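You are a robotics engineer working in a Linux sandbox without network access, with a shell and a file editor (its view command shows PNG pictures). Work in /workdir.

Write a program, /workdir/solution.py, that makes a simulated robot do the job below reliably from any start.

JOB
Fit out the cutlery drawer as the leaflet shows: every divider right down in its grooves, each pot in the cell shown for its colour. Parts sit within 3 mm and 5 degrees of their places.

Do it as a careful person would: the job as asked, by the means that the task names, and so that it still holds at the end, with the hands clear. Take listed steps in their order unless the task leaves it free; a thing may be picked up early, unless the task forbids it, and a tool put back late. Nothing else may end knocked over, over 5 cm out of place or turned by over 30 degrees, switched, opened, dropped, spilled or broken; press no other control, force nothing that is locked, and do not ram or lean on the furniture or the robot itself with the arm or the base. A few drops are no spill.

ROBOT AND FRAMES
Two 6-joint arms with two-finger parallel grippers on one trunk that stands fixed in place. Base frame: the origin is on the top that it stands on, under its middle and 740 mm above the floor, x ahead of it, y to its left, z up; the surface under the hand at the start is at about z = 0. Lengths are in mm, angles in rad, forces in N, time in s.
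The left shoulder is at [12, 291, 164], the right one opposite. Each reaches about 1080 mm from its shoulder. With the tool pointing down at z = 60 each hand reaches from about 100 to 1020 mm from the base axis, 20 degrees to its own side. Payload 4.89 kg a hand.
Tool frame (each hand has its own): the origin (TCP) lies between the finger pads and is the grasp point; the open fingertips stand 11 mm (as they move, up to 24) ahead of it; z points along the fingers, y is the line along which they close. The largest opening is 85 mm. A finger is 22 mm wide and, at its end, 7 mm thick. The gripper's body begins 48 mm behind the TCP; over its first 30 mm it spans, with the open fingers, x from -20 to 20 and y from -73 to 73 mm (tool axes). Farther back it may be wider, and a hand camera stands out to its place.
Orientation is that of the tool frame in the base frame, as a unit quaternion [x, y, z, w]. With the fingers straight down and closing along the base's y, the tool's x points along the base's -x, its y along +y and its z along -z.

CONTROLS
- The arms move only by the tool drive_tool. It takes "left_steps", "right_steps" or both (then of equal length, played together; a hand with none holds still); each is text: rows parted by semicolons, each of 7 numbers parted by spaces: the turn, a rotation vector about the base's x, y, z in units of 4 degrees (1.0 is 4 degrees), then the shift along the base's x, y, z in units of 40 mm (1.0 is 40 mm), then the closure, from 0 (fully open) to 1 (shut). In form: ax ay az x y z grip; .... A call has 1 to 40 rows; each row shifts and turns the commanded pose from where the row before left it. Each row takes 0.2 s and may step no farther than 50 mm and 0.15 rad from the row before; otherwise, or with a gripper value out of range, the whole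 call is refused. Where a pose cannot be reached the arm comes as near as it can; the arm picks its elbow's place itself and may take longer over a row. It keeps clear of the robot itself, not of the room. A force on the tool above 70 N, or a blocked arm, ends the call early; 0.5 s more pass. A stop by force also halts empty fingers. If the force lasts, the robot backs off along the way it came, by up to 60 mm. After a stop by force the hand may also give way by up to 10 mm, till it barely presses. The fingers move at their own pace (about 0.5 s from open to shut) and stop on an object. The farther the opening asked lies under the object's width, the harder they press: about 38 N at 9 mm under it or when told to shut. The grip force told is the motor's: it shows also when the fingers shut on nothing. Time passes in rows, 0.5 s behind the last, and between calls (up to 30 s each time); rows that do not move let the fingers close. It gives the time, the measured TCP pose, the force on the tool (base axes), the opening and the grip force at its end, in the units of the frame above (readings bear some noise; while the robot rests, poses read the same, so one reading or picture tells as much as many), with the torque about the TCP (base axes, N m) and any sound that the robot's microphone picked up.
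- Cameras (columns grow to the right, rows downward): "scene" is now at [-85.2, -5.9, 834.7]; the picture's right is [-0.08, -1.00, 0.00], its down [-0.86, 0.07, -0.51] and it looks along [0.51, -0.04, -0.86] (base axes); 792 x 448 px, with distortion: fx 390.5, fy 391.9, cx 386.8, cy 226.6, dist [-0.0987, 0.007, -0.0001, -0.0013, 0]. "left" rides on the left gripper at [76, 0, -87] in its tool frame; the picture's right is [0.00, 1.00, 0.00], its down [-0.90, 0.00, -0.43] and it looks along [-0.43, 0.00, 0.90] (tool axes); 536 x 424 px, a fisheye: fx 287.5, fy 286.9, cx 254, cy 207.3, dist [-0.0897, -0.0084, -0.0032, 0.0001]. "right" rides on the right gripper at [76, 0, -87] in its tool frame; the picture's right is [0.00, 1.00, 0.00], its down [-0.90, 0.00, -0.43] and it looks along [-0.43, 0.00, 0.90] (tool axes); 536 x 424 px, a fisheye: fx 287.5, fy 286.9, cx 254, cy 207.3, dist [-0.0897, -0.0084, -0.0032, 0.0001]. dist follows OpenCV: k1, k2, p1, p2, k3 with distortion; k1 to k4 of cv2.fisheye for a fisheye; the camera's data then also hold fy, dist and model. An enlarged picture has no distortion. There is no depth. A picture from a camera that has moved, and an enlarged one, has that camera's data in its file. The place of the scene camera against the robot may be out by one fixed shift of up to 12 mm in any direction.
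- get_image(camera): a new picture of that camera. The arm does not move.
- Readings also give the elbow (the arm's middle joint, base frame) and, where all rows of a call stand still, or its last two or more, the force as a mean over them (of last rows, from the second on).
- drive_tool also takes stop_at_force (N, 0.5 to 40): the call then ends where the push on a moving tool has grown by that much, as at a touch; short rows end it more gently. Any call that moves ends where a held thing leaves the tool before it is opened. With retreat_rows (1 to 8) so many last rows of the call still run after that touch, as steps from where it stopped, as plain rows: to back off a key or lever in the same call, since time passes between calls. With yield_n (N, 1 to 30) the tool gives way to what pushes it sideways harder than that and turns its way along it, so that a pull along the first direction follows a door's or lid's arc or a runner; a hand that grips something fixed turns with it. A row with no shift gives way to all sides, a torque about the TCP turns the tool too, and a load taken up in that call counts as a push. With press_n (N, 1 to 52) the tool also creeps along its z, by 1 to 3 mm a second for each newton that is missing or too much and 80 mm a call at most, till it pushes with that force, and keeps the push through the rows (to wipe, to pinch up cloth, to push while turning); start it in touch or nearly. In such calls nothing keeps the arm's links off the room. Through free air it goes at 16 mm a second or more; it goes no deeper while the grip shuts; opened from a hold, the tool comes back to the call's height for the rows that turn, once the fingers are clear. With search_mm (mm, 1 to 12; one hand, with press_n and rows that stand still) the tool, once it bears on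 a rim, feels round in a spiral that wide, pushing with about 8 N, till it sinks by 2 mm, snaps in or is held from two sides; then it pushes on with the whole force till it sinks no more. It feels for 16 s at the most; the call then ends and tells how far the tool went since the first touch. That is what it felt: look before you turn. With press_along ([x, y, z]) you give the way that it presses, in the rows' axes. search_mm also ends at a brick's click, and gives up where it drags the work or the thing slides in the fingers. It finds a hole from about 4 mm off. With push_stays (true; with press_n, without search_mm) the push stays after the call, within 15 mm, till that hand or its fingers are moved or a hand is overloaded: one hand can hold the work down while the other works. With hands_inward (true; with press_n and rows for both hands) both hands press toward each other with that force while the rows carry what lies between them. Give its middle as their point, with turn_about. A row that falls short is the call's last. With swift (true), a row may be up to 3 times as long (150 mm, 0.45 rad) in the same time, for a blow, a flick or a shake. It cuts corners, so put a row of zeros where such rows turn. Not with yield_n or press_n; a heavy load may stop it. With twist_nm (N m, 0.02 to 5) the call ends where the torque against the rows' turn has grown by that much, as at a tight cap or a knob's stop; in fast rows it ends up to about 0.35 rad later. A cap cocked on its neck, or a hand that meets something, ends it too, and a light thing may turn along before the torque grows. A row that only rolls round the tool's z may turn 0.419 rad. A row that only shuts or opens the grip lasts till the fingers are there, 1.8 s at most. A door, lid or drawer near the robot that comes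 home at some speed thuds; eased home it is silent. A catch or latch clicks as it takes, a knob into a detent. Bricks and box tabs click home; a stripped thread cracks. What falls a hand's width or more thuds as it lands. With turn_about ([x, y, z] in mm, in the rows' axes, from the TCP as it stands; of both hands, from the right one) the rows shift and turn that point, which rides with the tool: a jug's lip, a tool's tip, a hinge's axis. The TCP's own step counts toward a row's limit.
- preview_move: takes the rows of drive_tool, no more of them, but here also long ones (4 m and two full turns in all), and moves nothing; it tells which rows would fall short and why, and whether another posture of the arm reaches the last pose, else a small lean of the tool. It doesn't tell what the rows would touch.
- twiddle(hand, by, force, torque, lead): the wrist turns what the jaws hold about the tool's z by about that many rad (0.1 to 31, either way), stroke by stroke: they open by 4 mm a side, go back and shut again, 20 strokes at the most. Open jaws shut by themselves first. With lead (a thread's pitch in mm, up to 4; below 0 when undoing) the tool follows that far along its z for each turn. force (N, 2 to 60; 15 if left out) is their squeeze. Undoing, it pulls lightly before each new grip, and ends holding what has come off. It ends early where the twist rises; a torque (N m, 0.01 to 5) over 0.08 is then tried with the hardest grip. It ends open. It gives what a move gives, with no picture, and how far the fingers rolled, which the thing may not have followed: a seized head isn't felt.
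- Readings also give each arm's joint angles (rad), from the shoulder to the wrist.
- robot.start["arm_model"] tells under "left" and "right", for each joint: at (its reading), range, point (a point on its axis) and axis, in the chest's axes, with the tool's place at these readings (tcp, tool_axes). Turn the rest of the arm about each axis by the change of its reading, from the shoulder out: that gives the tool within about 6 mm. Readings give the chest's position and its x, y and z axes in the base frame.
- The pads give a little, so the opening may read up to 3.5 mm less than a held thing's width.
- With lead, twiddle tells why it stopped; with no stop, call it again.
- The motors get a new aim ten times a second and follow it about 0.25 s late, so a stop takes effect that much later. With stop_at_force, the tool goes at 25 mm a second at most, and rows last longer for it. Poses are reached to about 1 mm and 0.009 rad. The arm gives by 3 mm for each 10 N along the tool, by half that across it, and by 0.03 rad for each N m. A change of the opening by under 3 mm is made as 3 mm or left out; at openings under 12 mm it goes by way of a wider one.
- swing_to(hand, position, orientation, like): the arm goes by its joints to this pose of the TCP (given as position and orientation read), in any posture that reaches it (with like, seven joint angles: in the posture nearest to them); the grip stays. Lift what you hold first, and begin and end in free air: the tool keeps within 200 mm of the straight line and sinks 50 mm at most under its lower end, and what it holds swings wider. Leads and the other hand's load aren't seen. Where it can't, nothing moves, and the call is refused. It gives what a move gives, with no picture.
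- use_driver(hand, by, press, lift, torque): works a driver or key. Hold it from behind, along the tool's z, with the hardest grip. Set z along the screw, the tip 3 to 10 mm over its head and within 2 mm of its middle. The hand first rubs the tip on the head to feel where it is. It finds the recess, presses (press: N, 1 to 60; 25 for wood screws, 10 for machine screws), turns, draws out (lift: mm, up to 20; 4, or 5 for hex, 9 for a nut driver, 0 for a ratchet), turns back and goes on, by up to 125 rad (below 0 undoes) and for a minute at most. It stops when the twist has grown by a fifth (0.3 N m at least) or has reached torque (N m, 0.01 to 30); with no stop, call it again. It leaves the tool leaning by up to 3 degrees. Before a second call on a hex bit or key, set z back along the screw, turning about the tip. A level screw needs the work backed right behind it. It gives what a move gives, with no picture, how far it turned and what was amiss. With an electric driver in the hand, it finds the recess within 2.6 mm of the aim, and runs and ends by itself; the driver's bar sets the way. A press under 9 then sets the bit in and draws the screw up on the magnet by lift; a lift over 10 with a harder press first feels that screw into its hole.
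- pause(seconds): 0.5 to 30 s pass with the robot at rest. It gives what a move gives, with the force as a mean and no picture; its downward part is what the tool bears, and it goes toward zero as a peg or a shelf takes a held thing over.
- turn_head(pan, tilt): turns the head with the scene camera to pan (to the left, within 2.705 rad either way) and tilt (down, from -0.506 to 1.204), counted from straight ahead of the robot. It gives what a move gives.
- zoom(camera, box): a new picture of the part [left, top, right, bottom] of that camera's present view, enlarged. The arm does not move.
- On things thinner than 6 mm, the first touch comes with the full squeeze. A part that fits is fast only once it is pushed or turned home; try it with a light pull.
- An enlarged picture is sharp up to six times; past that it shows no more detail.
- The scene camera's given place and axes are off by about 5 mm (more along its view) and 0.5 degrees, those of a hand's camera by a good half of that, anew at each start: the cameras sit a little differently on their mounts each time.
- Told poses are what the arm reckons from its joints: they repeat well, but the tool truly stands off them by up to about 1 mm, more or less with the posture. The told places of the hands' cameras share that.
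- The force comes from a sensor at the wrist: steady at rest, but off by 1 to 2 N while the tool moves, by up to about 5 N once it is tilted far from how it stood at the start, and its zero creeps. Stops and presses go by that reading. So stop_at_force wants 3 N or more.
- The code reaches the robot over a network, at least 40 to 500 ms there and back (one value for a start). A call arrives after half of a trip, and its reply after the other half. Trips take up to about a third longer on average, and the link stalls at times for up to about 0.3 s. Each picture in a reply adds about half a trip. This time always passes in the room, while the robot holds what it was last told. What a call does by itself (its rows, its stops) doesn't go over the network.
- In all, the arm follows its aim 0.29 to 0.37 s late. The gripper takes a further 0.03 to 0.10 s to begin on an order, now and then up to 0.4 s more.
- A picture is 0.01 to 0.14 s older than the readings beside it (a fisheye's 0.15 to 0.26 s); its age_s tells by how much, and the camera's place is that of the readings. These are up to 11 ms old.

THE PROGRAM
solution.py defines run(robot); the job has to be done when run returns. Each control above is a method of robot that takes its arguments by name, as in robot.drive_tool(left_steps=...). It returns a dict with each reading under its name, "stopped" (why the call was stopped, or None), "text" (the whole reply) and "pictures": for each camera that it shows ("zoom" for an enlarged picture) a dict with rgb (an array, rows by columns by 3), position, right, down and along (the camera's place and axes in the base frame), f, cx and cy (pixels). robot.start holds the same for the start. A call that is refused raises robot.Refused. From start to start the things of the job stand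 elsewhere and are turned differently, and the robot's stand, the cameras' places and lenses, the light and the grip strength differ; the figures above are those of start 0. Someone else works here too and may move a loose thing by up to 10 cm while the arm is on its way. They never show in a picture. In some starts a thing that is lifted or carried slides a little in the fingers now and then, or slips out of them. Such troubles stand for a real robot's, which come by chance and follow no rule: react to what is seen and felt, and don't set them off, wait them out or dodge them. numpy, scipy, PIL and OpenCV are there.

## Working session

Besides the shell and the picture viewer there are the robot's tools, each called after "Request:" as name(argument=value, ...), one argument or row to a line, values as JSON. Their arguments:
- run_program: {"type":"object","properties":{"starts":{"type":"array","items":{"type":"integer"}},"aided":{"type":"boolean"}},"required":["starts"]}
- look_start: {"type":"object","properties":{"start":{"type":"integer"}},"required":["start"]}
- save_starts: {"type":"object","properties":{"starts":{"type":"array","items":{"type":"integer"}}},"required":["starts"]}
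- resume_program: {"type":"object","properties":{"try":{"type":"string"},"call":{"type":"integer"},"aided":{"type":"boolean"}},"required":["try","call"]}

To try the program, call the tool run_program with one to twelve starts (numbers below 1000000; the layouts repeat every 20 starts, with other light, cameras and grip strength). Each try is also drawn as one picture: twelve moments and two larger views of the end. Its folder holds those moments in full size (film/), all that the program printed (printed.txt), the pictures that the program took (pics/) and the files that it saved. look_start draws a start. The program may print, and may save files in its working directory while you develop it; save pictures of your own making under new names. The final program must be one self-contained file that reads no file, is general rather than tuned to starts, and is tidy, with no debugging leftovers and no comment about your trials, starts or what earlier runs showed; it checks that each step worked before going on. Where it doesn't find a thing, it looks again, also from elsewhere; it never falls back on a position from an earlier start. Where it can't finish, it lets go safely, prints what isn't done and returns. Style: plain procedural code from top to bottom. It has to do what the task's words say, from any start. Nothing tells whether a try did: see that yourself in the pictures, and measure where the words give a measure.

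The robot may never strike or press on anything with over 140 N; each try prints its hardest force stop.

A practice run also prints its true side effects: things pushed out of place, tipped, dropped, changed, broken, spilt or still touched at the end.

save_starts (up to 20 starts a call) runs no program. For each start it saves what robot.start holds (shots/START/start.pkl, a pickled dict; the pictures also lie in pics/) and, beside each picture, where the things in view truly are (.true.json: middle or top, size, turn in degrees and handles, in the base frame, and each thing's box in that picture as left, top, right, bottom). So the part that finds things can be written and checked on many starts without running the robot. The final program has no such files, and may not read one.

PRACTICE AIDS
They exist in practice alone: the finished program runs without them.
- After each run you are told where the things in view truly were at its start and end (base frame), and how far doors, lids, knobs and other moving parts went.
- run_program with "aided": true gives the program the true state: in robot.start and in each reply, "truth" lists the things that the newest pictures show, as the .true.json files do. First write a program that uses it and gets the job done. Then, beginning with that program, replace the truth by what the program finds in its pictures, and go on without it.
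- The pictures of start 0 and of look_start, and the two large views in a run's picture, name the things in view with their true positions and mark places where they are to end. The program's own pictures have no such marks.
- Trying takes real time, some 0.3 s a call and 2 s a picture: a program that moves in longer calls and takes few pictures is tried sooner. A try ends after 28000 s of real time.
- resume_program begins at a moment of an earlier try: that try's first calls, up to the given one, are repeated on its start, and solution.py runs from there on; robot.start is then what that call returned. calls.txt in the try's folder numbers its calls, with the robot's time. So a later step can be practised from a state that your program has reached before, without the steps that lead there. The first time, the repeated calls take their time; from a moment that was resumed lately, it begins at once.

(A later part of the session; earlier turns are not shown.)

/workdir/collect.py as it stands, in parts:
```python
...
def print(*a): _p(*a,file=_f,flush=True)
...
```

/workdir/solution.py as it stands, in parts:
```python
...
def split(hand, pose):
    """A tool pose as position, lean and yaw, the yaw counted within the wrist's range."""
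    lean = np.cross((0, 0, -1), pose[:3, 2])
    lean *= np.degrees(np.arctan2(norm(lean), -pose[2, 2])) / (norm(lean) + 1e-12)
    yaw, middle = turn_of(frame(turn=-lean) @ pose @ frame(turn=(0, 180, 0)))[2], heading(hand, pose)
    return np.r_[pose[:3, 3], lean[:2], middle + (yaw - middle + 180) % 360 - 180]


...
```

Request:
run_program(
  starts=[110,111,112,113,114,115,116,117,118,119],
)

```text
start 110: the program ran to its end; ended at 698 s after 431 calls; force stops 0; side effects: none; picture: runs/040_start110/film.png
truly, at the start (base frame, mm): lengthwise divider middle [370.0, 155.0, 37.0], turned -90.0 degrees; lengthwise divider middle [370.0, 200.0, 37.0], turned -90.0 degrees; lengthwise divider middle [370.0, 245.0, 37.0], turned -90.0 degrees; cross divider middle [370.0, 290.0, 37.0], turned 0.0 degrees; short divider middle [260.0, -315.0, 37.0], turned -90.0 degrees; short divider middle [305.0, -315.0, 37.0], turned -90.0 degrees; short divider middle [350.0, -315.0, 37.0], turned -90.0 degrees; green pot middle [417.0, -329.0, 39.0], turned -174.0 degrees; white pot middle [495.0, -315.0, 39.0], turned -90.0 degrees; green pot middle [519.0, -491.0, 34.0], turned -62.0 degrees; white pot middle [418.0, -504.0, 33.0], turned -50.0 degrees; cutlery drawer leaflet middle [671.0, -64.0, 133.0], turned -88.0 degrees; drawer box middle [366.0, -65.0, 52.0], turned -90.0 degrees; drawer parts board middle [370.0, -65.0, 13.0], turned -90.0 degrees
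truly, at the end (base frame, mm): lengthwise divider middle [375.0, -143.0, 45.0], turned -90.0 degrees; lengthwise divider middle [375.0, -65.0, 45.0], turned -90.0 degrees; lengthwise divider middle [375.0, 12.0, 45.0], turned -90.0 degrees; cross divider middle [433.0, -66.0, 45.0], turned -90.0 degrees; short divider middle [335.0, -181.0, 45.0], turned -90.0 degrees; short divider middle [335.0, -104.0, 45.0], turned -90.0 degrees; short divider middle [335.0, 52.0, 45.0], turned -90.0 degrees; green pot middle [466.0, 51.0, 47.0], turned -90.0 degrees; white pot middle [465.0, -26.0, 47.0], turned -90.0 degrees; green pot middle [466.0, -104.0, 47.0], turned -89.0 degrees; white pot middle [466.0, -182.0, 47.0], turned -91.0 degrees; orange t-shirt middle [672.0, -484.0, 44.0], its own corners (two of the hem, then the upper outer ends) [[680.0, -577.0, 3.0], [654.0, -473.0, 2.0], [801.0, -564.0, 12.0], [613.0, -552.0, 1.0]], the middle of its top edge [704.0, -373.0, 5.0], 12% lying open
The drawer is fitted out.

start 111: the program ran to its end; ended at 825 s after 419 calls; force stops 0; side effects: none; picture: runs/040_start111/film.png
truly, at the start (base frame, mm): lengthwise divider middle [370.0, 305.0, 37.0], turned -90.0 degrees; lengthwise divider middle [370.0, 350.0, 37.0], turned -90.0 degrees; lengthwise divider middle [370.0, 395.0, 37.0], turned -90.0 degrees; cross divider middle [370.0, 440.0, 37.0], turned 0.0 degrees; short divider middle [260.0, -165.0, 37.0], turned -90.0 degrees; short divider middle [305.0, -165.0, 37.0], turned -90.0 degrees; short divider middle [350.0, -165.0, 37.0], turned -90.0 degrees; green pot middle [410.0, -165.0, 39.0], turned -90.0 degrees; white pot middle [496.0, -205.0, 39.0], turned -144.0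 degrees; green pot middle [517.0, -305.0, 39.0], turned -21.0 degrees; white pot middle [410.0, -345.0, 34.0], turned 109.0 degrees; cutlery drawer leaflet middle [675.0, 134.0, 133.0], turned -86.0 degrees; orange t-shirt middle [672.0, -333.0, 44.0], its own corners (two of the hem, then the upper outer ends) [[680.0, -427.0, 3.0], [654.0, -323.0, 2.0], [801.0, -414.0, 12.0], [613.0, -402.0, 1.0]], the middle of its top edge [704.0, -223.0, 5.0], 12% lying open; drawer box middle [366.0, 85.0, 52.0], turned -90.0 degrees; drawer parts board middle [370.0, 85.0, 13.0], turned -90.0 degrees
truly, at the end (base frame, mm): lengthwise divider middle [375.0, 7.0, 45.0], turned -90.0 degrees; lengthwise divider middle [375.0, 85.0, 45.0], turned -90.0 degrees; lengthwise divider middle [375.0, 162.0, 45.0], turned -90.0 degrees; cross divider middle [433.0, 85.0, 45.0], turned -90.0 degrees; short divider middle [335.0, -32.0, 45.0], turned -90.0 degrees; short divider middle [335.0, 46.0, 45.0], turned -90.0 degrees; short divider middle [335.0, 202.0, 45.0], turned -90.0 degrees; green pot middle [465.0, 201.0, 47.0], turned -90.0 degrees; white pot middle [467.0, 124.0, 47.0], turned -89.0 degrees; green pot middle [466.0, 46.0, 47.0], turned -90.0 degrees; white pot middle [467.0, -31.0, 47.0], turned 89.0 degrees
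The drawer is fitted out.

start 112: the program ran to its end; ended at 723 s after 399 calls; force stops 0; side effects: none; picture: runs/040_start112/film.png
truly, at the start (base frame, mm): lengthwise divider middle [370.0, 255.0, 37.0], turned -90.0 degrees; lengthwise divider middle [370.0, 300.0, 37.0], turned -90.0 degrees; lengthwise divider middle [370.0, 345.0, 37.0], turned -90.0 degrees; cross divider middle [370.0, 390.0, 37.0], turned 0.0 degrees; short divider middle [260.0, -215.0, 37.0], turned -90.0 degrees; short divider middle [305.0, -215.0, 37.0], turned -90.0 degrees; short divider middle [350.0, -215.0, 37.0], turned -90.0 degrees; green pot middle [410.0, -215.0, 39.0], turned -90.0 degrees; white pot middle [493.0, -274.0, 39.0], turned 144.0 degrees; green pot middle [493.0, -410.0, 27.0], turned 129.0 degrees; white pot middle [410.0, -315.0, 39.0], turned -90.0 degrees; cutlery drawer leaflet middle [650.0, 122.0, 133.0], turned -90.0 degrees; orange t-shirt middle [672.0, -384.0, 44.0], its own corners (two of the hem, then the upper outer ends) [[680.0, -477.0, 3.0], [654.0, -373.0, 2.0], [801.0, -464.0, 12.0], [613.0, -452.0, 1.0]], the middle of its top edge [704.0, -273.0, 5.0], 12% lying open; drawer box middle [366.0, 35.0, 52.0], turned -90.0 degrees; drawer parts board middle [370.0, 35.0, 13.0], turned -90.0 degrees; folded orange t-shirt middle [984.0, -352.0, 29.0], turned 1.0 degrees
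truly, at the end (base frame, mm): lengthwise divider middle [375.0, -43.0, 45.0], turned -90.0 degrees; lengthwise divider middle [375.0, 35.0, 45.0], turned -90.0 degrees; lengthwise divider middle [375.0, 112.0, 45.0], turned -90.0 degrees; cross divider middle [433.0, 35.0, 45.0], turned -90.0 degrees; short divider middle [335.0, -82.0, 45.0], turned -90.0 degrees; short divider middle [335.0, -3.0, 45.0], turned -90.0 degrees; short divider middle [335.0, 151.0, 45.0], turned -90.0 degrees; green pot middle [467.0, 151.0, 47.0], turned -90.0 degrees; white pot middle [465.0, 73.0, 47.0], turned 90.0 degrees; green pot middle [467.0, -3.0, 47.0], turned 91.0 degrees; white pot middle [467.0, -82.0, 47.0], turned -91.0 degrees; orange t-shirt middle [672.0, -384.0, 44.0], its own corners (two of the hem, then the upper outer ends) [[680.0, -477.0, 3.0], [654.0, -373.0, 2.0], [801.0, -464.0, 12.0], [613.0, -452.0, 1.0]], the middle of its top edge [704.0, -273.0, 5.0], 12% lying open
The drawer is fitted out.

start 113: the program ran to its end; ended at 802 s after 465 calls; force stops 0; side effects: none; picture: runs/040_start113/film.png
truly, at the start (base frame, mm): lengthwise divider middle [370.0, 305.0, 37.0], turned -90.0 degrees; lengthwise divider middle [370.0, 350.0, 37.0], turned -90.0 degrees; lengthwise divider middle [370.0, 395.0, 37.0], turned -90.0 degrees; cross divider middle [370.0, 440.0, 37.0], turned 0.0 degrees; short divider middle [260.0, -165.0, 37.0], turned -90.0 degrees; short divider middle [305.0, -165.0, 37.0], turned -90.0 degrees; short divider middle [350.0, -165.0, 37.0], turned -90.0 degrees; green pot middle [410.0, -165.0, 39.0], turned -90.0 degrees; white pot middle [495.0, -165.0, 39.0], turned -90.0 degrees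; green pot middle [514.0, -361.0, 27.0], turned -23.0 degrees; white pot middle [391.0, -343.0, 27.0], turned -177.0 degrees; cutlery drawer leaflet middle [664.0, 57.0, 133.0], turned -95.0 degrees; orange t-shirt middle [672.0, -334.0, 44.0], its own corners (two of the hem, then the upper outer ends) [[680.0, -427.0, 3.0], [654.0, -323.0, 2.0], [801.0, -414.0, 12.0], [613.0, -402.0, 1.0]], the middle of its top edge [704.0, -223.0, 5.0], 12% lying open; drawer box middle [366.0, 85.0, 52.0], turned -90.0 degrees; drawer parts board middle [370.0, 85.0, 13.0], turned -90.0 degrees
truly, at the end (base frame, mm): lengthwise divider middle [375.0, 7.0, 45.0], turned -90.0 degrees; lengthwise divider middle [375.0, 85.0, 45.0], turned -90.0 degrees; lengthwise divider middle [375.0, 162.0, 45.0], turned -90.0 degrees; cross divider middle [433.0, 85.0, 45.0], turned 90.0 degrees; short divider middle [336.0, -31.0, 45.0], turned -90.0 degrees; short divider middle [335.0, 201.0, 45.0], turned -90.0 degrees; short divider middle [335.0, 47.0, 45.0], turned -90.0 degrees; green pot middle [465.0, 202.0, 47.0], turned -90.0 degrees; white pot middle [466.0, 123.0, 47.0], turned -90.0 degrees; green pot middle [465.0, 47.0, 47.0], turned -90.0 degrees; white pot middle [466.0, -32.0, 47.0], turned -89.0 degrees
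Trying again: the fingers did not close on a green pot.
The drawer is fitted out.

start 114: the program ran to its end; ended at 694 s after 413 calls; force stops 0; side effects: none; picture: runs/040_start114/film.png
truly, at the start (base frame, mm): lengthwise divider middle [320.0, 205.0, 37.0], turned -90.0 degrees; lengthwise divider middle [320.0, 250.0, 37.0], turned -90.0 degrees; lengthwise divider middle [320.0, 295.0, 37.0], turned -90.0 degrees; cross divider middle [320.0, 340.0, 37.0], turned 0.0 degrees; short divider middle [210.0, -265.0, 37.0], turned -90.0 degrees; short divider middle [255.0, -265.0, 37.0], turned -90.0 degrees; short divider middle [300.0, -265.0, 37.0], turned -90.0 degrees; green pot middle [366.0, -290.0, 39.0], turned -170.0 degrees; white pot middle [445.0, -265.0, 39.0], turned -90.0 degrees; green pot middle [445.0, -365.0, 39.0], turned -90.0 degrees; white pot middle [412.0, -446.0, 27.0], turned -176.0 degrees; cutlery drawer leaflet middle [640.0, 58.0, 133.0], turned -94.0 degrees; orange t-shirt middle [622.0, -433.0, 44.0], its own corners (two of the hem, then the upper outer ends) [[630.0, -527.0, 3.0], [604.0, -423.0, 2.0], [751.0, -514.0, 12.0], [563.0, -502.0, 1.0]], the middle of its top edge [654.0, -323.0, 5.0], 12% lying open; drawer box middle [316.0, -15.0, 52.0], turned -90.0 degrees; drawer parts board middle [320.0, -15.0, 13.0], turned -90.0 degrees
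truly, at the end (base frame, mm): lengthwise divider middle [325.0, -93.0, 45.0], turned -90.0 degrees; lengthwise divider middle [325.0, -15.0, 45.0], turned -90.0 degrees; lengthwise divider middle [325.0, 62.0, 45.0], turned -90.0 degrees; cross divider middle [383.0, -15.0, 45.0], turned -90.0 degrees; short divider middle [285.0, -131.0, 45.0], turned -90.0 degrees; short divider middle [285.0, 102.0, 45.0], turned -90.0 degrees; short divider middle [285.0, -54.0, 45.0], turned -90.0 degrees; green pot middle [416.0, 100.0, 47.0], turned -90.0 degrees; white pot middle [416.0, 24.0, 47.0], turned -90.0 degrees; green pot middle [417.0, -55.0, 47.0], turned -90.0 degrees; white pot middle [416.0, -132.0, 47.0], turned -89.0 degrees; orange t-shirt middle [622.0, -433.0, 44.0], its own corners (two of the hem, then the upper outer ends) [[630.0, -527.0, 3.0], [604.0, -423.0, 2.0], [751.0, -514.0, 12.0], [563.0, -502.0, 1.0]], the middle of its top edge [654.0, -323.0, 5.0], 12% lying open
The drawer is fitted out.

start 115: the program ran to its end; ended at 704 s after 441 calls; force stops 0; side effects: none; picture: runs/040_start115/film.png
truly, at the start (base frame, mm): lengthwise divider middle [320.0, 155.0, 37.0], turned -90.0 degrees; lengthwise divider middle [320.0, 200.0, 37.0], turned -90.0 degrees; lengthwise divider middle [320.0, 245.0, 37.0], turned -90.0 degrees; cross divider middle [320.0, 290.0, 37.0], turned 0.0 degrees; short divider middle [210.0, -315.0, 37.0], turned -90.0 degrees; short divider middle [255.0, -315.0, 37.0], turned -90.0 degrees; short divider middle [300.0, -315.0, 37.0], turned -90.0 degrees; green pot middle [360.0, -315.0, 39.0], turned -90.0 degrees; white pot middle [445.0, -315.0, 39.0], turned -90.0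 degrees; green pot middle [445.0, -415.0, 39.0], turned -90.0 degrees; white pot middle [360.0, -485.0, 35.0], turned -115.0 degrees; cutlery drawer leaflet middle [609.0, -131.0, 133.0], turned -94.0 degrees; drawer box middle [316.0, -65.0, 52.0], turned -90.0 degrees; drawer parts board middle [320.0, -65.0, 13.0], turned -90.0 degrees
truly, at the end (base frame, mm): lengthwise divider middle [325.0, -143.0, 45.0], turned -90.0 degrees; lengthwise divider middle [325.0, -65.0, 45.0], turned -90.0 degrees; lengthwise divider middle [325.0, 12.0, 45.0], turned -90.0 degrees; cross divider middle [383.0, -65.0, 45.0], turned -90.0 degrees; short divider middle [285.0, -181.0, 45.0], turned -90.0 degrees; short divider middle [285.0, -104.0, 45.0], turned -90.0 degrees; short divider middle [285.0, 51.0, 45.0], turned -90.0 degrees; green pot middle [416.0, 50.0, 47.0], turned -90.0 degrees; white pot middle [416.0, -182.0, 47.0], turned -90.0 degrees; green pot middle [416.0, -104.0, 47.0], turned -89.0 degrees; white pot middle [416.0, -25.0, 47.0], turned -90.0 degrees; orange t-shirt middle [622.0, -483.0, 44.0], its own corners (two of the hem, then the upper outer ends) [[630.0, -577.0, 3.0], [604.0, -473.0, 2.0], [751.0, -564.0, 12.0], [563.0, -552.0, 1.0]], the middle of its top edge [654.0, -373.0, 5.0], 12% lying open
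Trying again: the fingers met something beside a green pot.
The drawer is fitted out.

start 116: the program ran to its end; ended at 789 s after 419 calls; force stops 0; side effects: none; picture: runs/040_start116/film.png
truly, at the start (base frame, mm): lengthwise divider middle [370.0, 155.0, 37.0], turned -90.0 degrees; lengthwise divider middle [370.0, 200.0, 37.0], turned -90.0 degrees; lengthwise divider middle [370.0, 245.0, 37.0], turned -90.0 degrees; cross divider middle [370.0, 290.0, 37.0], turned 0.0 degrees; short divider middle [260.0, -315.0, 37.0], turned -90.0 degrees; short divider middle [305.0, -315.0, 37.0], turned -90.0 degrees; short divider middle [350.0, -315.0, 37.0], turned -90.0 degrees; green pot middle [410.0, -315.0, 39.0], turned -90.0 degrees; white pot middle [492.0, -346.0, 39.0], turned 159.0 degrees; green pot middle [533.0, -498.0, 33.0], turned -97.0 degrees; white pot middle [409.0, -463.0, 39.0], turned 116.0 degrees; cutlery drawer leaflet middle [697.0, -89.0, 133.0], turned -90.0 degrees; orange t-shirt middle [672.0, -483.0, 44.0], its own corners (two of the hem, then the upper outer ends) [[680.0, -577.0, 3.0], [654.0, -473.0, 2.0], [801.0, -564.0, 12.0], [613.0, -552.0, 1.0]], the middle of its top edge [704.0, -373.0, 5.0], 12% lying open; drawer box middle [366.0, -65.0, 52.0], turned -90.0 degrees; drawer parts board middle [370.0, -65.0, 13.0], turned -90.0 degrees
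truly, at the end (base frame, mm): lengthwise divider middle [375.0, -143.0, 45.0], turned -90.0 degrees; lengthwise divider middle [375.0, -65.0, 45.0], turned -90.0 degrees; lengthwise divider middle [375.0, 12.0, 45.0], turned -90.0 degrees; cross divider middle [433.0, -65.0, 45.0], turned 90.0 degrees; short divider middle [335.0, -181.0, 45.0], turned -90.0 degrees; short divider middle [335.0, -103.0, 45.0], turned -90.0 degrees; short divider middle [335.0, 51.0, 45.0], turned -90.0 degrees; green pot middle [466.0, 50.0, 47.0], turned -91.0 degrees; white pot middle [467.0, -27.0, 47.0], turned 90.0 degrees; green pot middle [466.0, -104.0, 47.0], turned -92.0 degrees; white pot middle [465.0, -180.0, 47.0], turned 90.0 degrees; orange t-shirt middle [672.0, -483.0, 44.0], its own corners (two of the hem, then the upper outer ends) [[680.0, -577.0, 3.0], [654.0, -473.0, 2.0], [801.0, -564.0, 12.0], [613.0, -552.0, 1.0]], the middle of its top edge [704.0, -373.0, 5.0], 12% lying open
The drawer is fitted out.

start 117: the program ran to its end; ended at 714 s after 408 calls; force stops 0; side effects: none; picture: runs/040_start117/film.png
truly, at the start (base frame, mm): lengthwise divider middle [370.0, 255.0, 37.0], turned -90.0 degrees; lengthwise divider middle [370.0, 300.0, 37.0], turned -90.0 degrees; lengthwise divider middle [370.0, 345.0, 37.0], turned -90.0 degrees; cross divider middle [370.0, 390.0, 37.0], turned 0.0 degrees; short divider middle [260.0, -215.0, 37.0], turned -90.0 degrees; short divider middle [305.0, -215.0, 37.0], turned -90.0 degrees; short divider middle [350.0, -215.0, 37.0], turned -90.0 degrees; green pot middle [410.0, -215.0, 39.0], turned -90.0 degrees; white pot middle [529.0, -216.0, 39.0], turned 147.0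 degrees; green pot middle [517.0, -339.0, 39.0], turned -161.0 degrees; white pot middle [409.0, -391.0, 34.0], turned -69.0 degrees; orange t-shirt middle [672.0, -383.0, 44.0], its own corners (two of the hem, then the upper outer ends) [[680.0, -477.0, 3.0], [654.0, -373.0, 2.0], [801.0, -464.0, 12.0], [613.0, -452.0, 1.0]], the middle of its top edge [704.0, -273.0, 5.0], 12% lying open; cutlery drawer leaflet middle [698.0, 101.0, 133.0], turned -91.0 degrees; drawer box middle [366.0, 35.0, 52.0], turned -90.0 degrees; drawer parts board middle [370.0, 35.0, 13.0], turned -90.0 degrees
truly, at the end (base frame, mm): lengthwise divider middle [375.0, -43.0, 45.0], turned -90.0 degrees; lengthwise divider middle [376.0, 35.0, 45.0], turned -90.0 degrees; lengthwise divider middle [375.0, 112.0, 45.0], turned -90.0 degrees; cross divider middle [433.0, 35.0, 45.0], turned -90.0 degrees; short divider middle [335.0, -81.0, 45.0], turned -90.0 degrees; short divider middle [336.0, -4.0, 45.0], turned -90.0 degrees; short divider middle [335.0, 151.0, 45.0], turned -90.0 degrees; green pot middle [466.0, 152.0, 47.0], turned -90.0 degrees; white pot middle [466.0, -81.0, 47.0], turned 92.0 degrees; green pot middle [467.0, -3.0, 47.0], turned -90.0 degrees; white pot middle [467.0, 75.0, 47.0], turned -90.0 degrees; orange t-shirt middle [672.0, -383.0, 44.0], its own corners (two of the hem, then the upper outer ends) [[680.0, -477.0, 3.0], [654.0, -373.0, 2.0], [801.0, -464.0, 12.0], [613.0, -452.0, 1.0]], the middle of its top edge [704.0, -273.0, 5.0], 12% lying open
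The drawer is fitted out.

start 118: the program ran to its end; ended at 698 s after 438 calls; force stops 0; side effects: none; picture: runs/040_start118/film.png
truly, at the start (base frame, mm): lengthwise divider middle [320.0, 155.0, 37.0], turned -90.0 degrees; lengthwise divider middle [320.0, 200.0, 37.0], turned -90.0 degrees; lengthwise divider middle [320.0, 245.0, 37.0], turned -90.0 degrees; cross divider middle [320.0, 290.0, 37.0], turned 0.0 degrees; short divider middle [210.0, -315.0, 37.0], turned -90.0 degrees; short divider middle [255.0, -315.0, 37.0], turned -90.0 degrees; short divider middle [300.0, -315.0, 37.0], turned -90.0 degrees; green pot middle [360.0, -315.0, 39.0], turned -90.0 degrees; white pot middle [445.0, -315.0, 39.0], turned -90.0 degrees; green pot middle [445.0, -415.0, 39.0], turned -90.0 degrees; white pot middle [413.0, -514.0, 27.0], turned -82.0 degrees; cutlery drawer leaflet middle [595.0, -52.0, 133.0], turned -90.0 degrees; orange t-shirt middle [622.0, -483.0, 44.0], its own corners (two of the hem, then the upper outer ends) [[630.0, -577.0, 3.0], [604.0, -473.0, 2.0], [751.0, -564.0, 12.0], [563.0, -552.0, 1.0]], the middle of its top edge [654.0, -373.0, 5.0], 12% lying open; drawer box middle [316.0, -65.0, 52.0], turned -90.0 degrees; drawer parts board middle [320.0, -65.0, 13.0], turned -90.0 degrees
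truly, at the end (base frame, mm): lengthwise divider middle [325.0, -143.0, 45.0], turned -90.0 degrees; lengthwise divider middle [325.0, -65.0, 45.0], turned -90.0 degrees; lengthwise divider middle [325.0, 12.0, 45.0], turned -90.0 degrees; cross divider middle [383.0, -65.0, 45.0], turned -90.0 degrees; short divider middle [285.0, -181.0, 45.0], turned -90.0 degrees; short divider middle [285.0, -104.0, 45.0], turned -90.0 degrees; short divider middle [285.0, 52.0, 45.0], turned -90.0 degrees; green pot middle [416.0, 51.0, 47.0], turned -90.0 degrees; white pot middle [417.0, -27.0, 47.0], turned -90.0 degrees; green pot middle [417.0, -104.0, 47.0], turned -89.0 degrees; white pot middle [417.0, -180.0, 47.0], turned -90.0 degrees; orange t-shirt middle [622.0, -483.0, 44.0], its own corners (two of the hem, then the upper outer ends) [[630.0, -577.0, 3.0], [604.0, -473.0, 2.0], [751.0, -564.0, 12.0], [563.0, -552.0, 1.0]], the middle of its top edge [654.0, -373.0, 5.0], 12% lying open
The drawer is fitted out.

start 119: the program ran to its end; ended at 843 s after 447 calls; force stops 0; side effects: none; picture: runs/040_start119/film.png
truly, at the start (base frame, mm): lengthwise divider middle [320.0, 255.0, 37.0], turned -90.0 degrees; lengthwise divider middle [320.0, 300.0, 37.0], turned -90.0 degrees; lengthwise divider middle [320.0, 345.0, 37.0], turned -90.0 degrees; cross divider middle [320.0, 390.0, 37.0], turned 0.0 degrees; short divider middle [210.0, -215.0, 37.0], turned -90.0 degrees; short divider middle [255.0, -215.0, 37.0], turned -90.0 degrees; short divider middle [300.0, -215.0, 37.0], turned -90.0 degrees; green pot middle [360.0, -215.0, 39.0], turned -90.0 degrees; white pot middle [477.0, -221.0, 39.0], turned 2.0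 degrees; green pot middle [467.0, -402.0, 27.0], turned -79.0 degrees; white pot middle [345.0, -308.0, 39.0], turned -104.0 degrees; cutlery drawer leaflet middle [626.0, 126.0, 133.0], turned -83.0 degrees; orange t-shirt middle [622.0, -383.0, 44.0], its own corners (two of the hem, then the upper outer ends) [[630.0, -477.0, 3.0], [604.0, -373.0, 2.0], [751.0, -464.0, 12.0], [563.0, -452.0, 1.0]], the middle of its top edge [654.0, -273.0, 5.0], 12% lying open; drawer box middle [316.0, 35.0, 52.0], turned -90.0 degrees; drawer parts board middle [320.0, 35.0, 13.0], turned -90.0 degrees
truly, at the end (base frame, mm): lengthwise divider middle [325.0, -43.0, 45.0], turned -90.0 degrees; lengthwise divider middle [325.0, 34.0, 45.0], turned -90.0 degrees; lengthwise divider middle [325.0, 112.0, 45.0], turned -90.0 degrees; cross divider middle [383.0, 34.0, 45.0], turned -90.0 degrees; short divider middle [285.0, -82.0, 45.0], turned -90.0 degrees; short divider middle [286.0, -4.0, 45.0], turned -90.0 degrees; short divider middle [285.0, 151.0, 45.0], turned -90.0 degrees; green pot middle [416.0, 151.0, 47.0], turned -92.0 degrees; white pot middle [416.0, 73.0, 47.0], turned 89.0 degrees; green pot middle [417.0, -3.0, 47.0], turned -90.0 degrees; white pot middle [417.0, -82.0, 47.0], turned -90.0 degrees; orange t-shirt middle [622.0, -383.0, 44.0], its own corners (two of the hem, then the upper outer ends) [[630.0, -477.0, 3.0], [604.0, -373.0, 2.0], [751.0, -464.0, 12.0], [563.0, -452.0, 1.0]], the middle of its top edge [654.0, -273.0, 5.0], 12% lying open
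Trying again: the fingers did not close on a green pot.
The drawer is fitted out.
```

```bash
cd /workdir && cp solution.py bak5/solution_final.py && cat > t29.py <<'EOF'
import numpy as np
# drawer-box middle, then the reported end poses: 3 lengthwise, cross, 3 short, green, white, green, white
E={110:((366,-65),"375 -143 45 -90;375 -65 45 -90;375 12 45 -90;433 -66 45 -90;335 -181 45 -90;335 -104 45 -90;335 52 45 -90;466 51 47 -90;465 -26 47 -90;466 -104 47 -89;466 -182 47 -91"),
111:((366,85),"375 7 45 -90;375 85 45 -90;375 162 45 -90;433 85 45 -90;335 -32 45 -90;335 46 45 -90;335 202 45 -90;465 201 47 -90;467 124 47 -89;466 46 47 -90;467 -31 47 89"),
112:((366,35),"375 -43 45 -90;375 35 45 -90;375 112 45 -90;433 35 45 -90;335 -82 45 -90;335 -3 45 -90;335 151 45 -90;467 151 47 -90;465 73 47 90;467 -3 47 91;467 -82 47 -91"),
113:((366,85),"375 7 45 -90;375 85 45 -90;375 162 45 -90;433 85 45 90;336 -31 45 -90;335 201 45 -90;335 47 45 -90;465 202 47 -90;466 123 47 -90;465 47 47 -90;466 -32 47 -89"),
114:((316,-15),"325 -93 45 -90;325 -15 45 -90;325 62 45 -90;383 -15 45 -90;285 -131 45 -90;285 102 45 -90;285 -54 45 -90;416 100 47 -90;416 24 47 -90;417 -55 47 -90;416 -132 47 -89"),
115:((316,-65),"325 -143 45 -90;325 -65 45 -90;325 12 45 -90;383 -65 45 -90;285 -181 45 -90;285 -104 45 -90;285 51 45 -90;416 50 47 -90;416 -182 47 -90;416 -104 47 -89;416 -25 47 -90"),
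116:((366,-65),"375 -143 45 -90;375 -65 45 -90;375 12 45 -90;433 -65 45 90;335 -181 45 -90;335 -103 45 -90;335 51 45 -90;466 50 47 -91;467 -27 47 90;466 -104 47 -92;465 -180 47 90"),
117:((366,35),"375 -43 45 -90;376 35 45 -90;375 112 45 -90;433 35 45 -90;335 -81 45 -90;336 -4 45 -90;335 151 45 -90;466 152 47 -90;466 -81 47 92;467 -3 47 -90;467 75 47 -90"),
118:((316,-65),"325 -143 45 -90;325 -65 45 -90;325 12 45 -90;383 -65 45 -90;285 -181 45 -90;285 -104 45 -90;285 52 45 -90;416 51 47 -90;417 -27 47 -90;417 -104 47 -89;417 -180 47 -90"),
119:((316,35),"325 -43 45 -90;325 34 45 -90;325 112 45 -90;383 34 45 -90;285 -82 45 -90;286 -4 45 -90;285 151 45 -90;416 151 47 -92;416 73 47 89;417 -3 47 -90;417 -82 47 -90")}
T={'L':[(9,y,45) for y in(-77.5,0,77.5)],'C':[(67,0,45)],'S':[(-31,y,45) for y in(116.25,-38.75,-116.25)],'G':[(100.5,y,47) for y in(116.25,-38.75)],'W':[(100.5,y,47) for y in(38.75,-116.25)]}
for s,(D,t) in E.items():
    P=np.array([r.split() for r in t.split(';')],float); used=set(); e=[]
    for k,p in zip('LLLCSSSGWGW',P):
        d=np.linalg.norm(np.array(T[k])+(*D,0)-p[:3],axis=1); used.add((k,d.argmin())); e.append(d.min())
    print(s,len(used),'places, worst %.1f mm %.0f deg'%(max(e),abs(P[:,3]%180-90).max()))
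EOF
python t29.py; cmp solution.py runs/040_start119/solution.py && echo same; grep -n "open(\|pickle\|truth\|import " solution.py; ls runs/040_start115/film; for s in 113 115 119; do echo $s; ls runs/040_start$s/pics | grep png | tail -32 | tr '\n' ' '; echo; done
```

```text
110 11 places, worst 1.5 mm 1 deg
111 11 places, worst 1.5 mm 1 deg
112 11 places, worst 1.7 mm 1 deg
113 11 places, worst 1.7 mm 1 deg
114 11 places, worst 1.3 mm 1 deg
115 11 places, worst 1.3 mm 1 deg
116 11 places, worst 2.0 mm 2 deg
117 11 places, worst 1.3 mm 2 deg
118 11 places, worst 1.3 mm 1 deg
119 11 places, worst 1.0 mm 2 deg
same
6:from contextlib import suppress
7:from itertools import islice, permutations, product
8:from types import SimpleNamespace
10:import cv2
11:import numpy as np
12:from numpy.linalg import inv, norm
13:from scipy.spatial.transform import Rotation
00_0s.png
01_23s.png
02_67s.png
03_107s.png
04_137s.png
05_173s.png
06_235s.png
07_292s.png
08_362s.png
09_448s.png
10_590s.png
11_704s.png
113
345_right.png 348_right.png 352_right.png 355_zoom.png 362_right.png 372_right.png 373_zoom.png 381_right.png 382_zoom.png 390_right.png 391_zoom.png 397_right.png 408_right.png 409_zoom.png 423_right.png 424_zoom.png 431_right.png 441_right.png 442_zoom.png 454_right.png 455_zoom.png 459_right.png 462_right.png 465_right.png 471_right.png 482_right.png 483_zoom.png 497_right.png 498_zoom.png 503_right.png 506_right.png 509_right.png 
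115
329_right.png 330_zoom.png 336_right.png 347_right.png 348_zoom.png 360_right.png 361_zoom.png 368_right.png 376_right.png 379_right.png 382_right.png 386_zoom.png 393_right.png 403_right.png 404_zoom.png 413_right.png 414_zoom.png 420_right.png 430_right.png 431_zoom.png 440_right.png 441_zoom.png 447_right.png 458_right.png 459_zoom.png 468_right.png 469_zoom.png 473_right.png 476_right.png 479_right.png 482_right.png 483_zoom.png 
119
320_right.png 321_zoom.png 330_right.png 331_zoom.png 337_right.png 348_right.png 351_right.png 354_right.png 357_zoom.png 364_right.png 374_right.png 375_zoom.png 384_right.png 385_zoom.png 391_right.png 402_right.png 403_zoom.png 417_right.png 418_zoom.png 424_right.png 435_right.png 436_zoom.png 449_right.png 451_zoom.png 457_right.png 467_right.png 468_zoom.png 481_right.png 482_zoom.png 486_right.png 489_right.png 492_right.png 
```

View /workdir/runs/040_start115/film.png

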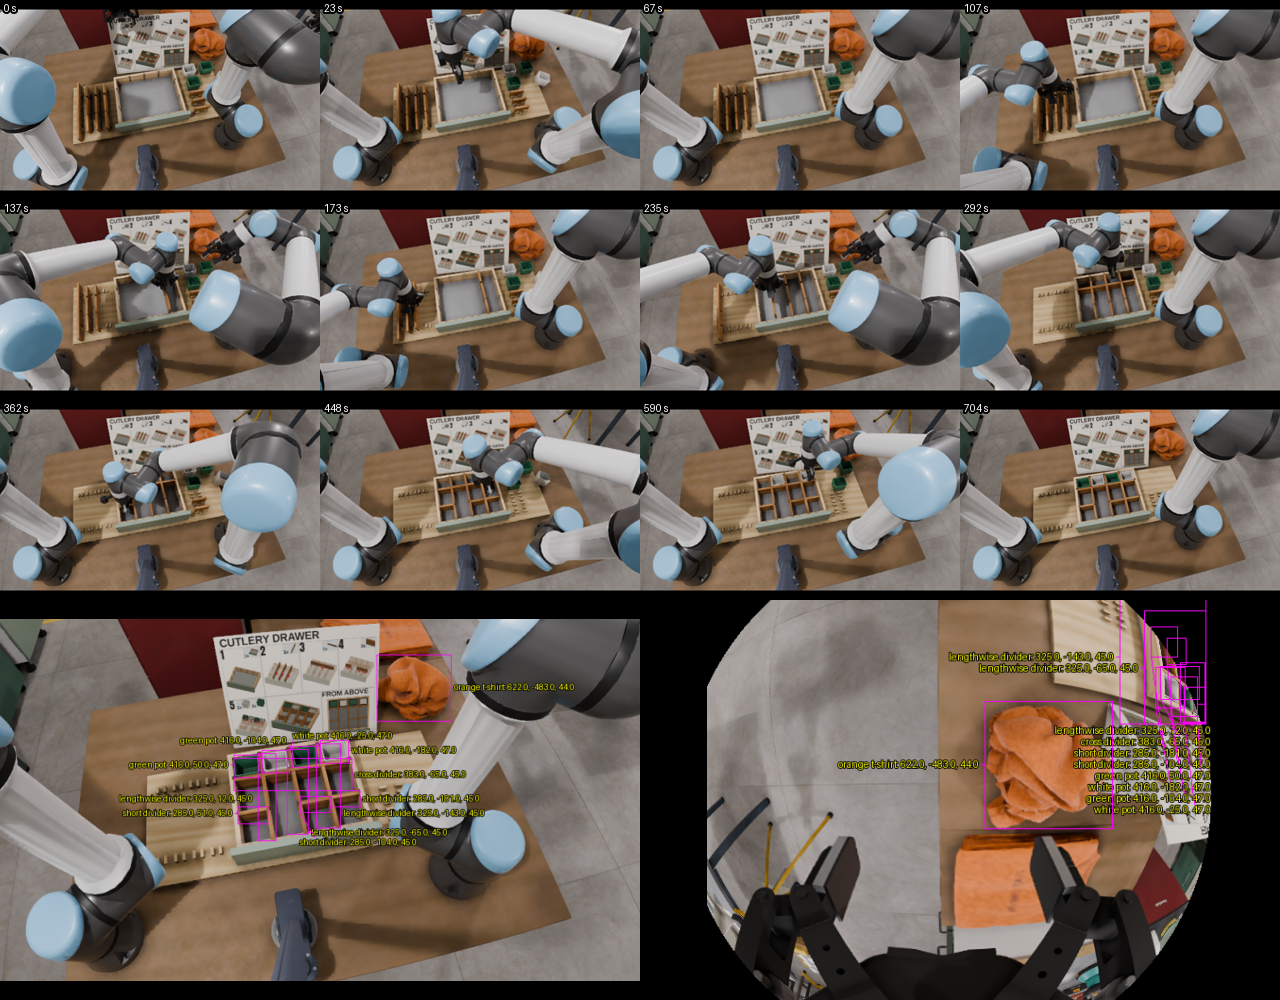

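```bash
cd /workdir && python - <<'EOF'
import cv2,numpy as np
R={113:('337_right','345_right','348_right','362_right'),115:('368_right','376_right','379_right','393_right'),119:('337_right','348_right','351_right','364_right')}
import glob,os
rows=[]
for s,ns in R.items():
    fs=sorted(glob.glob(f'runs/040_start{s}/pics/*_right.png')); k=[os.path.basename(f)[:-4] for f in fs].index(ns[1])
    ims=[]
    for f in (fs[k-1],fs[k],fs[k+1],fs[k+3]):
        im=cv2.resize(cv2.imread(f),(420,332)); cv2.putText(im,f'{s} {os.path.basename(f)[:3]}',(5,20),0,0.7,(0,255,255),2); ims.append(im)
    rows.append(np.hstack(ims))
cv2.imwrite('v/a.png',np.vstack(rows))
EOF
```

```text
(no output)
```

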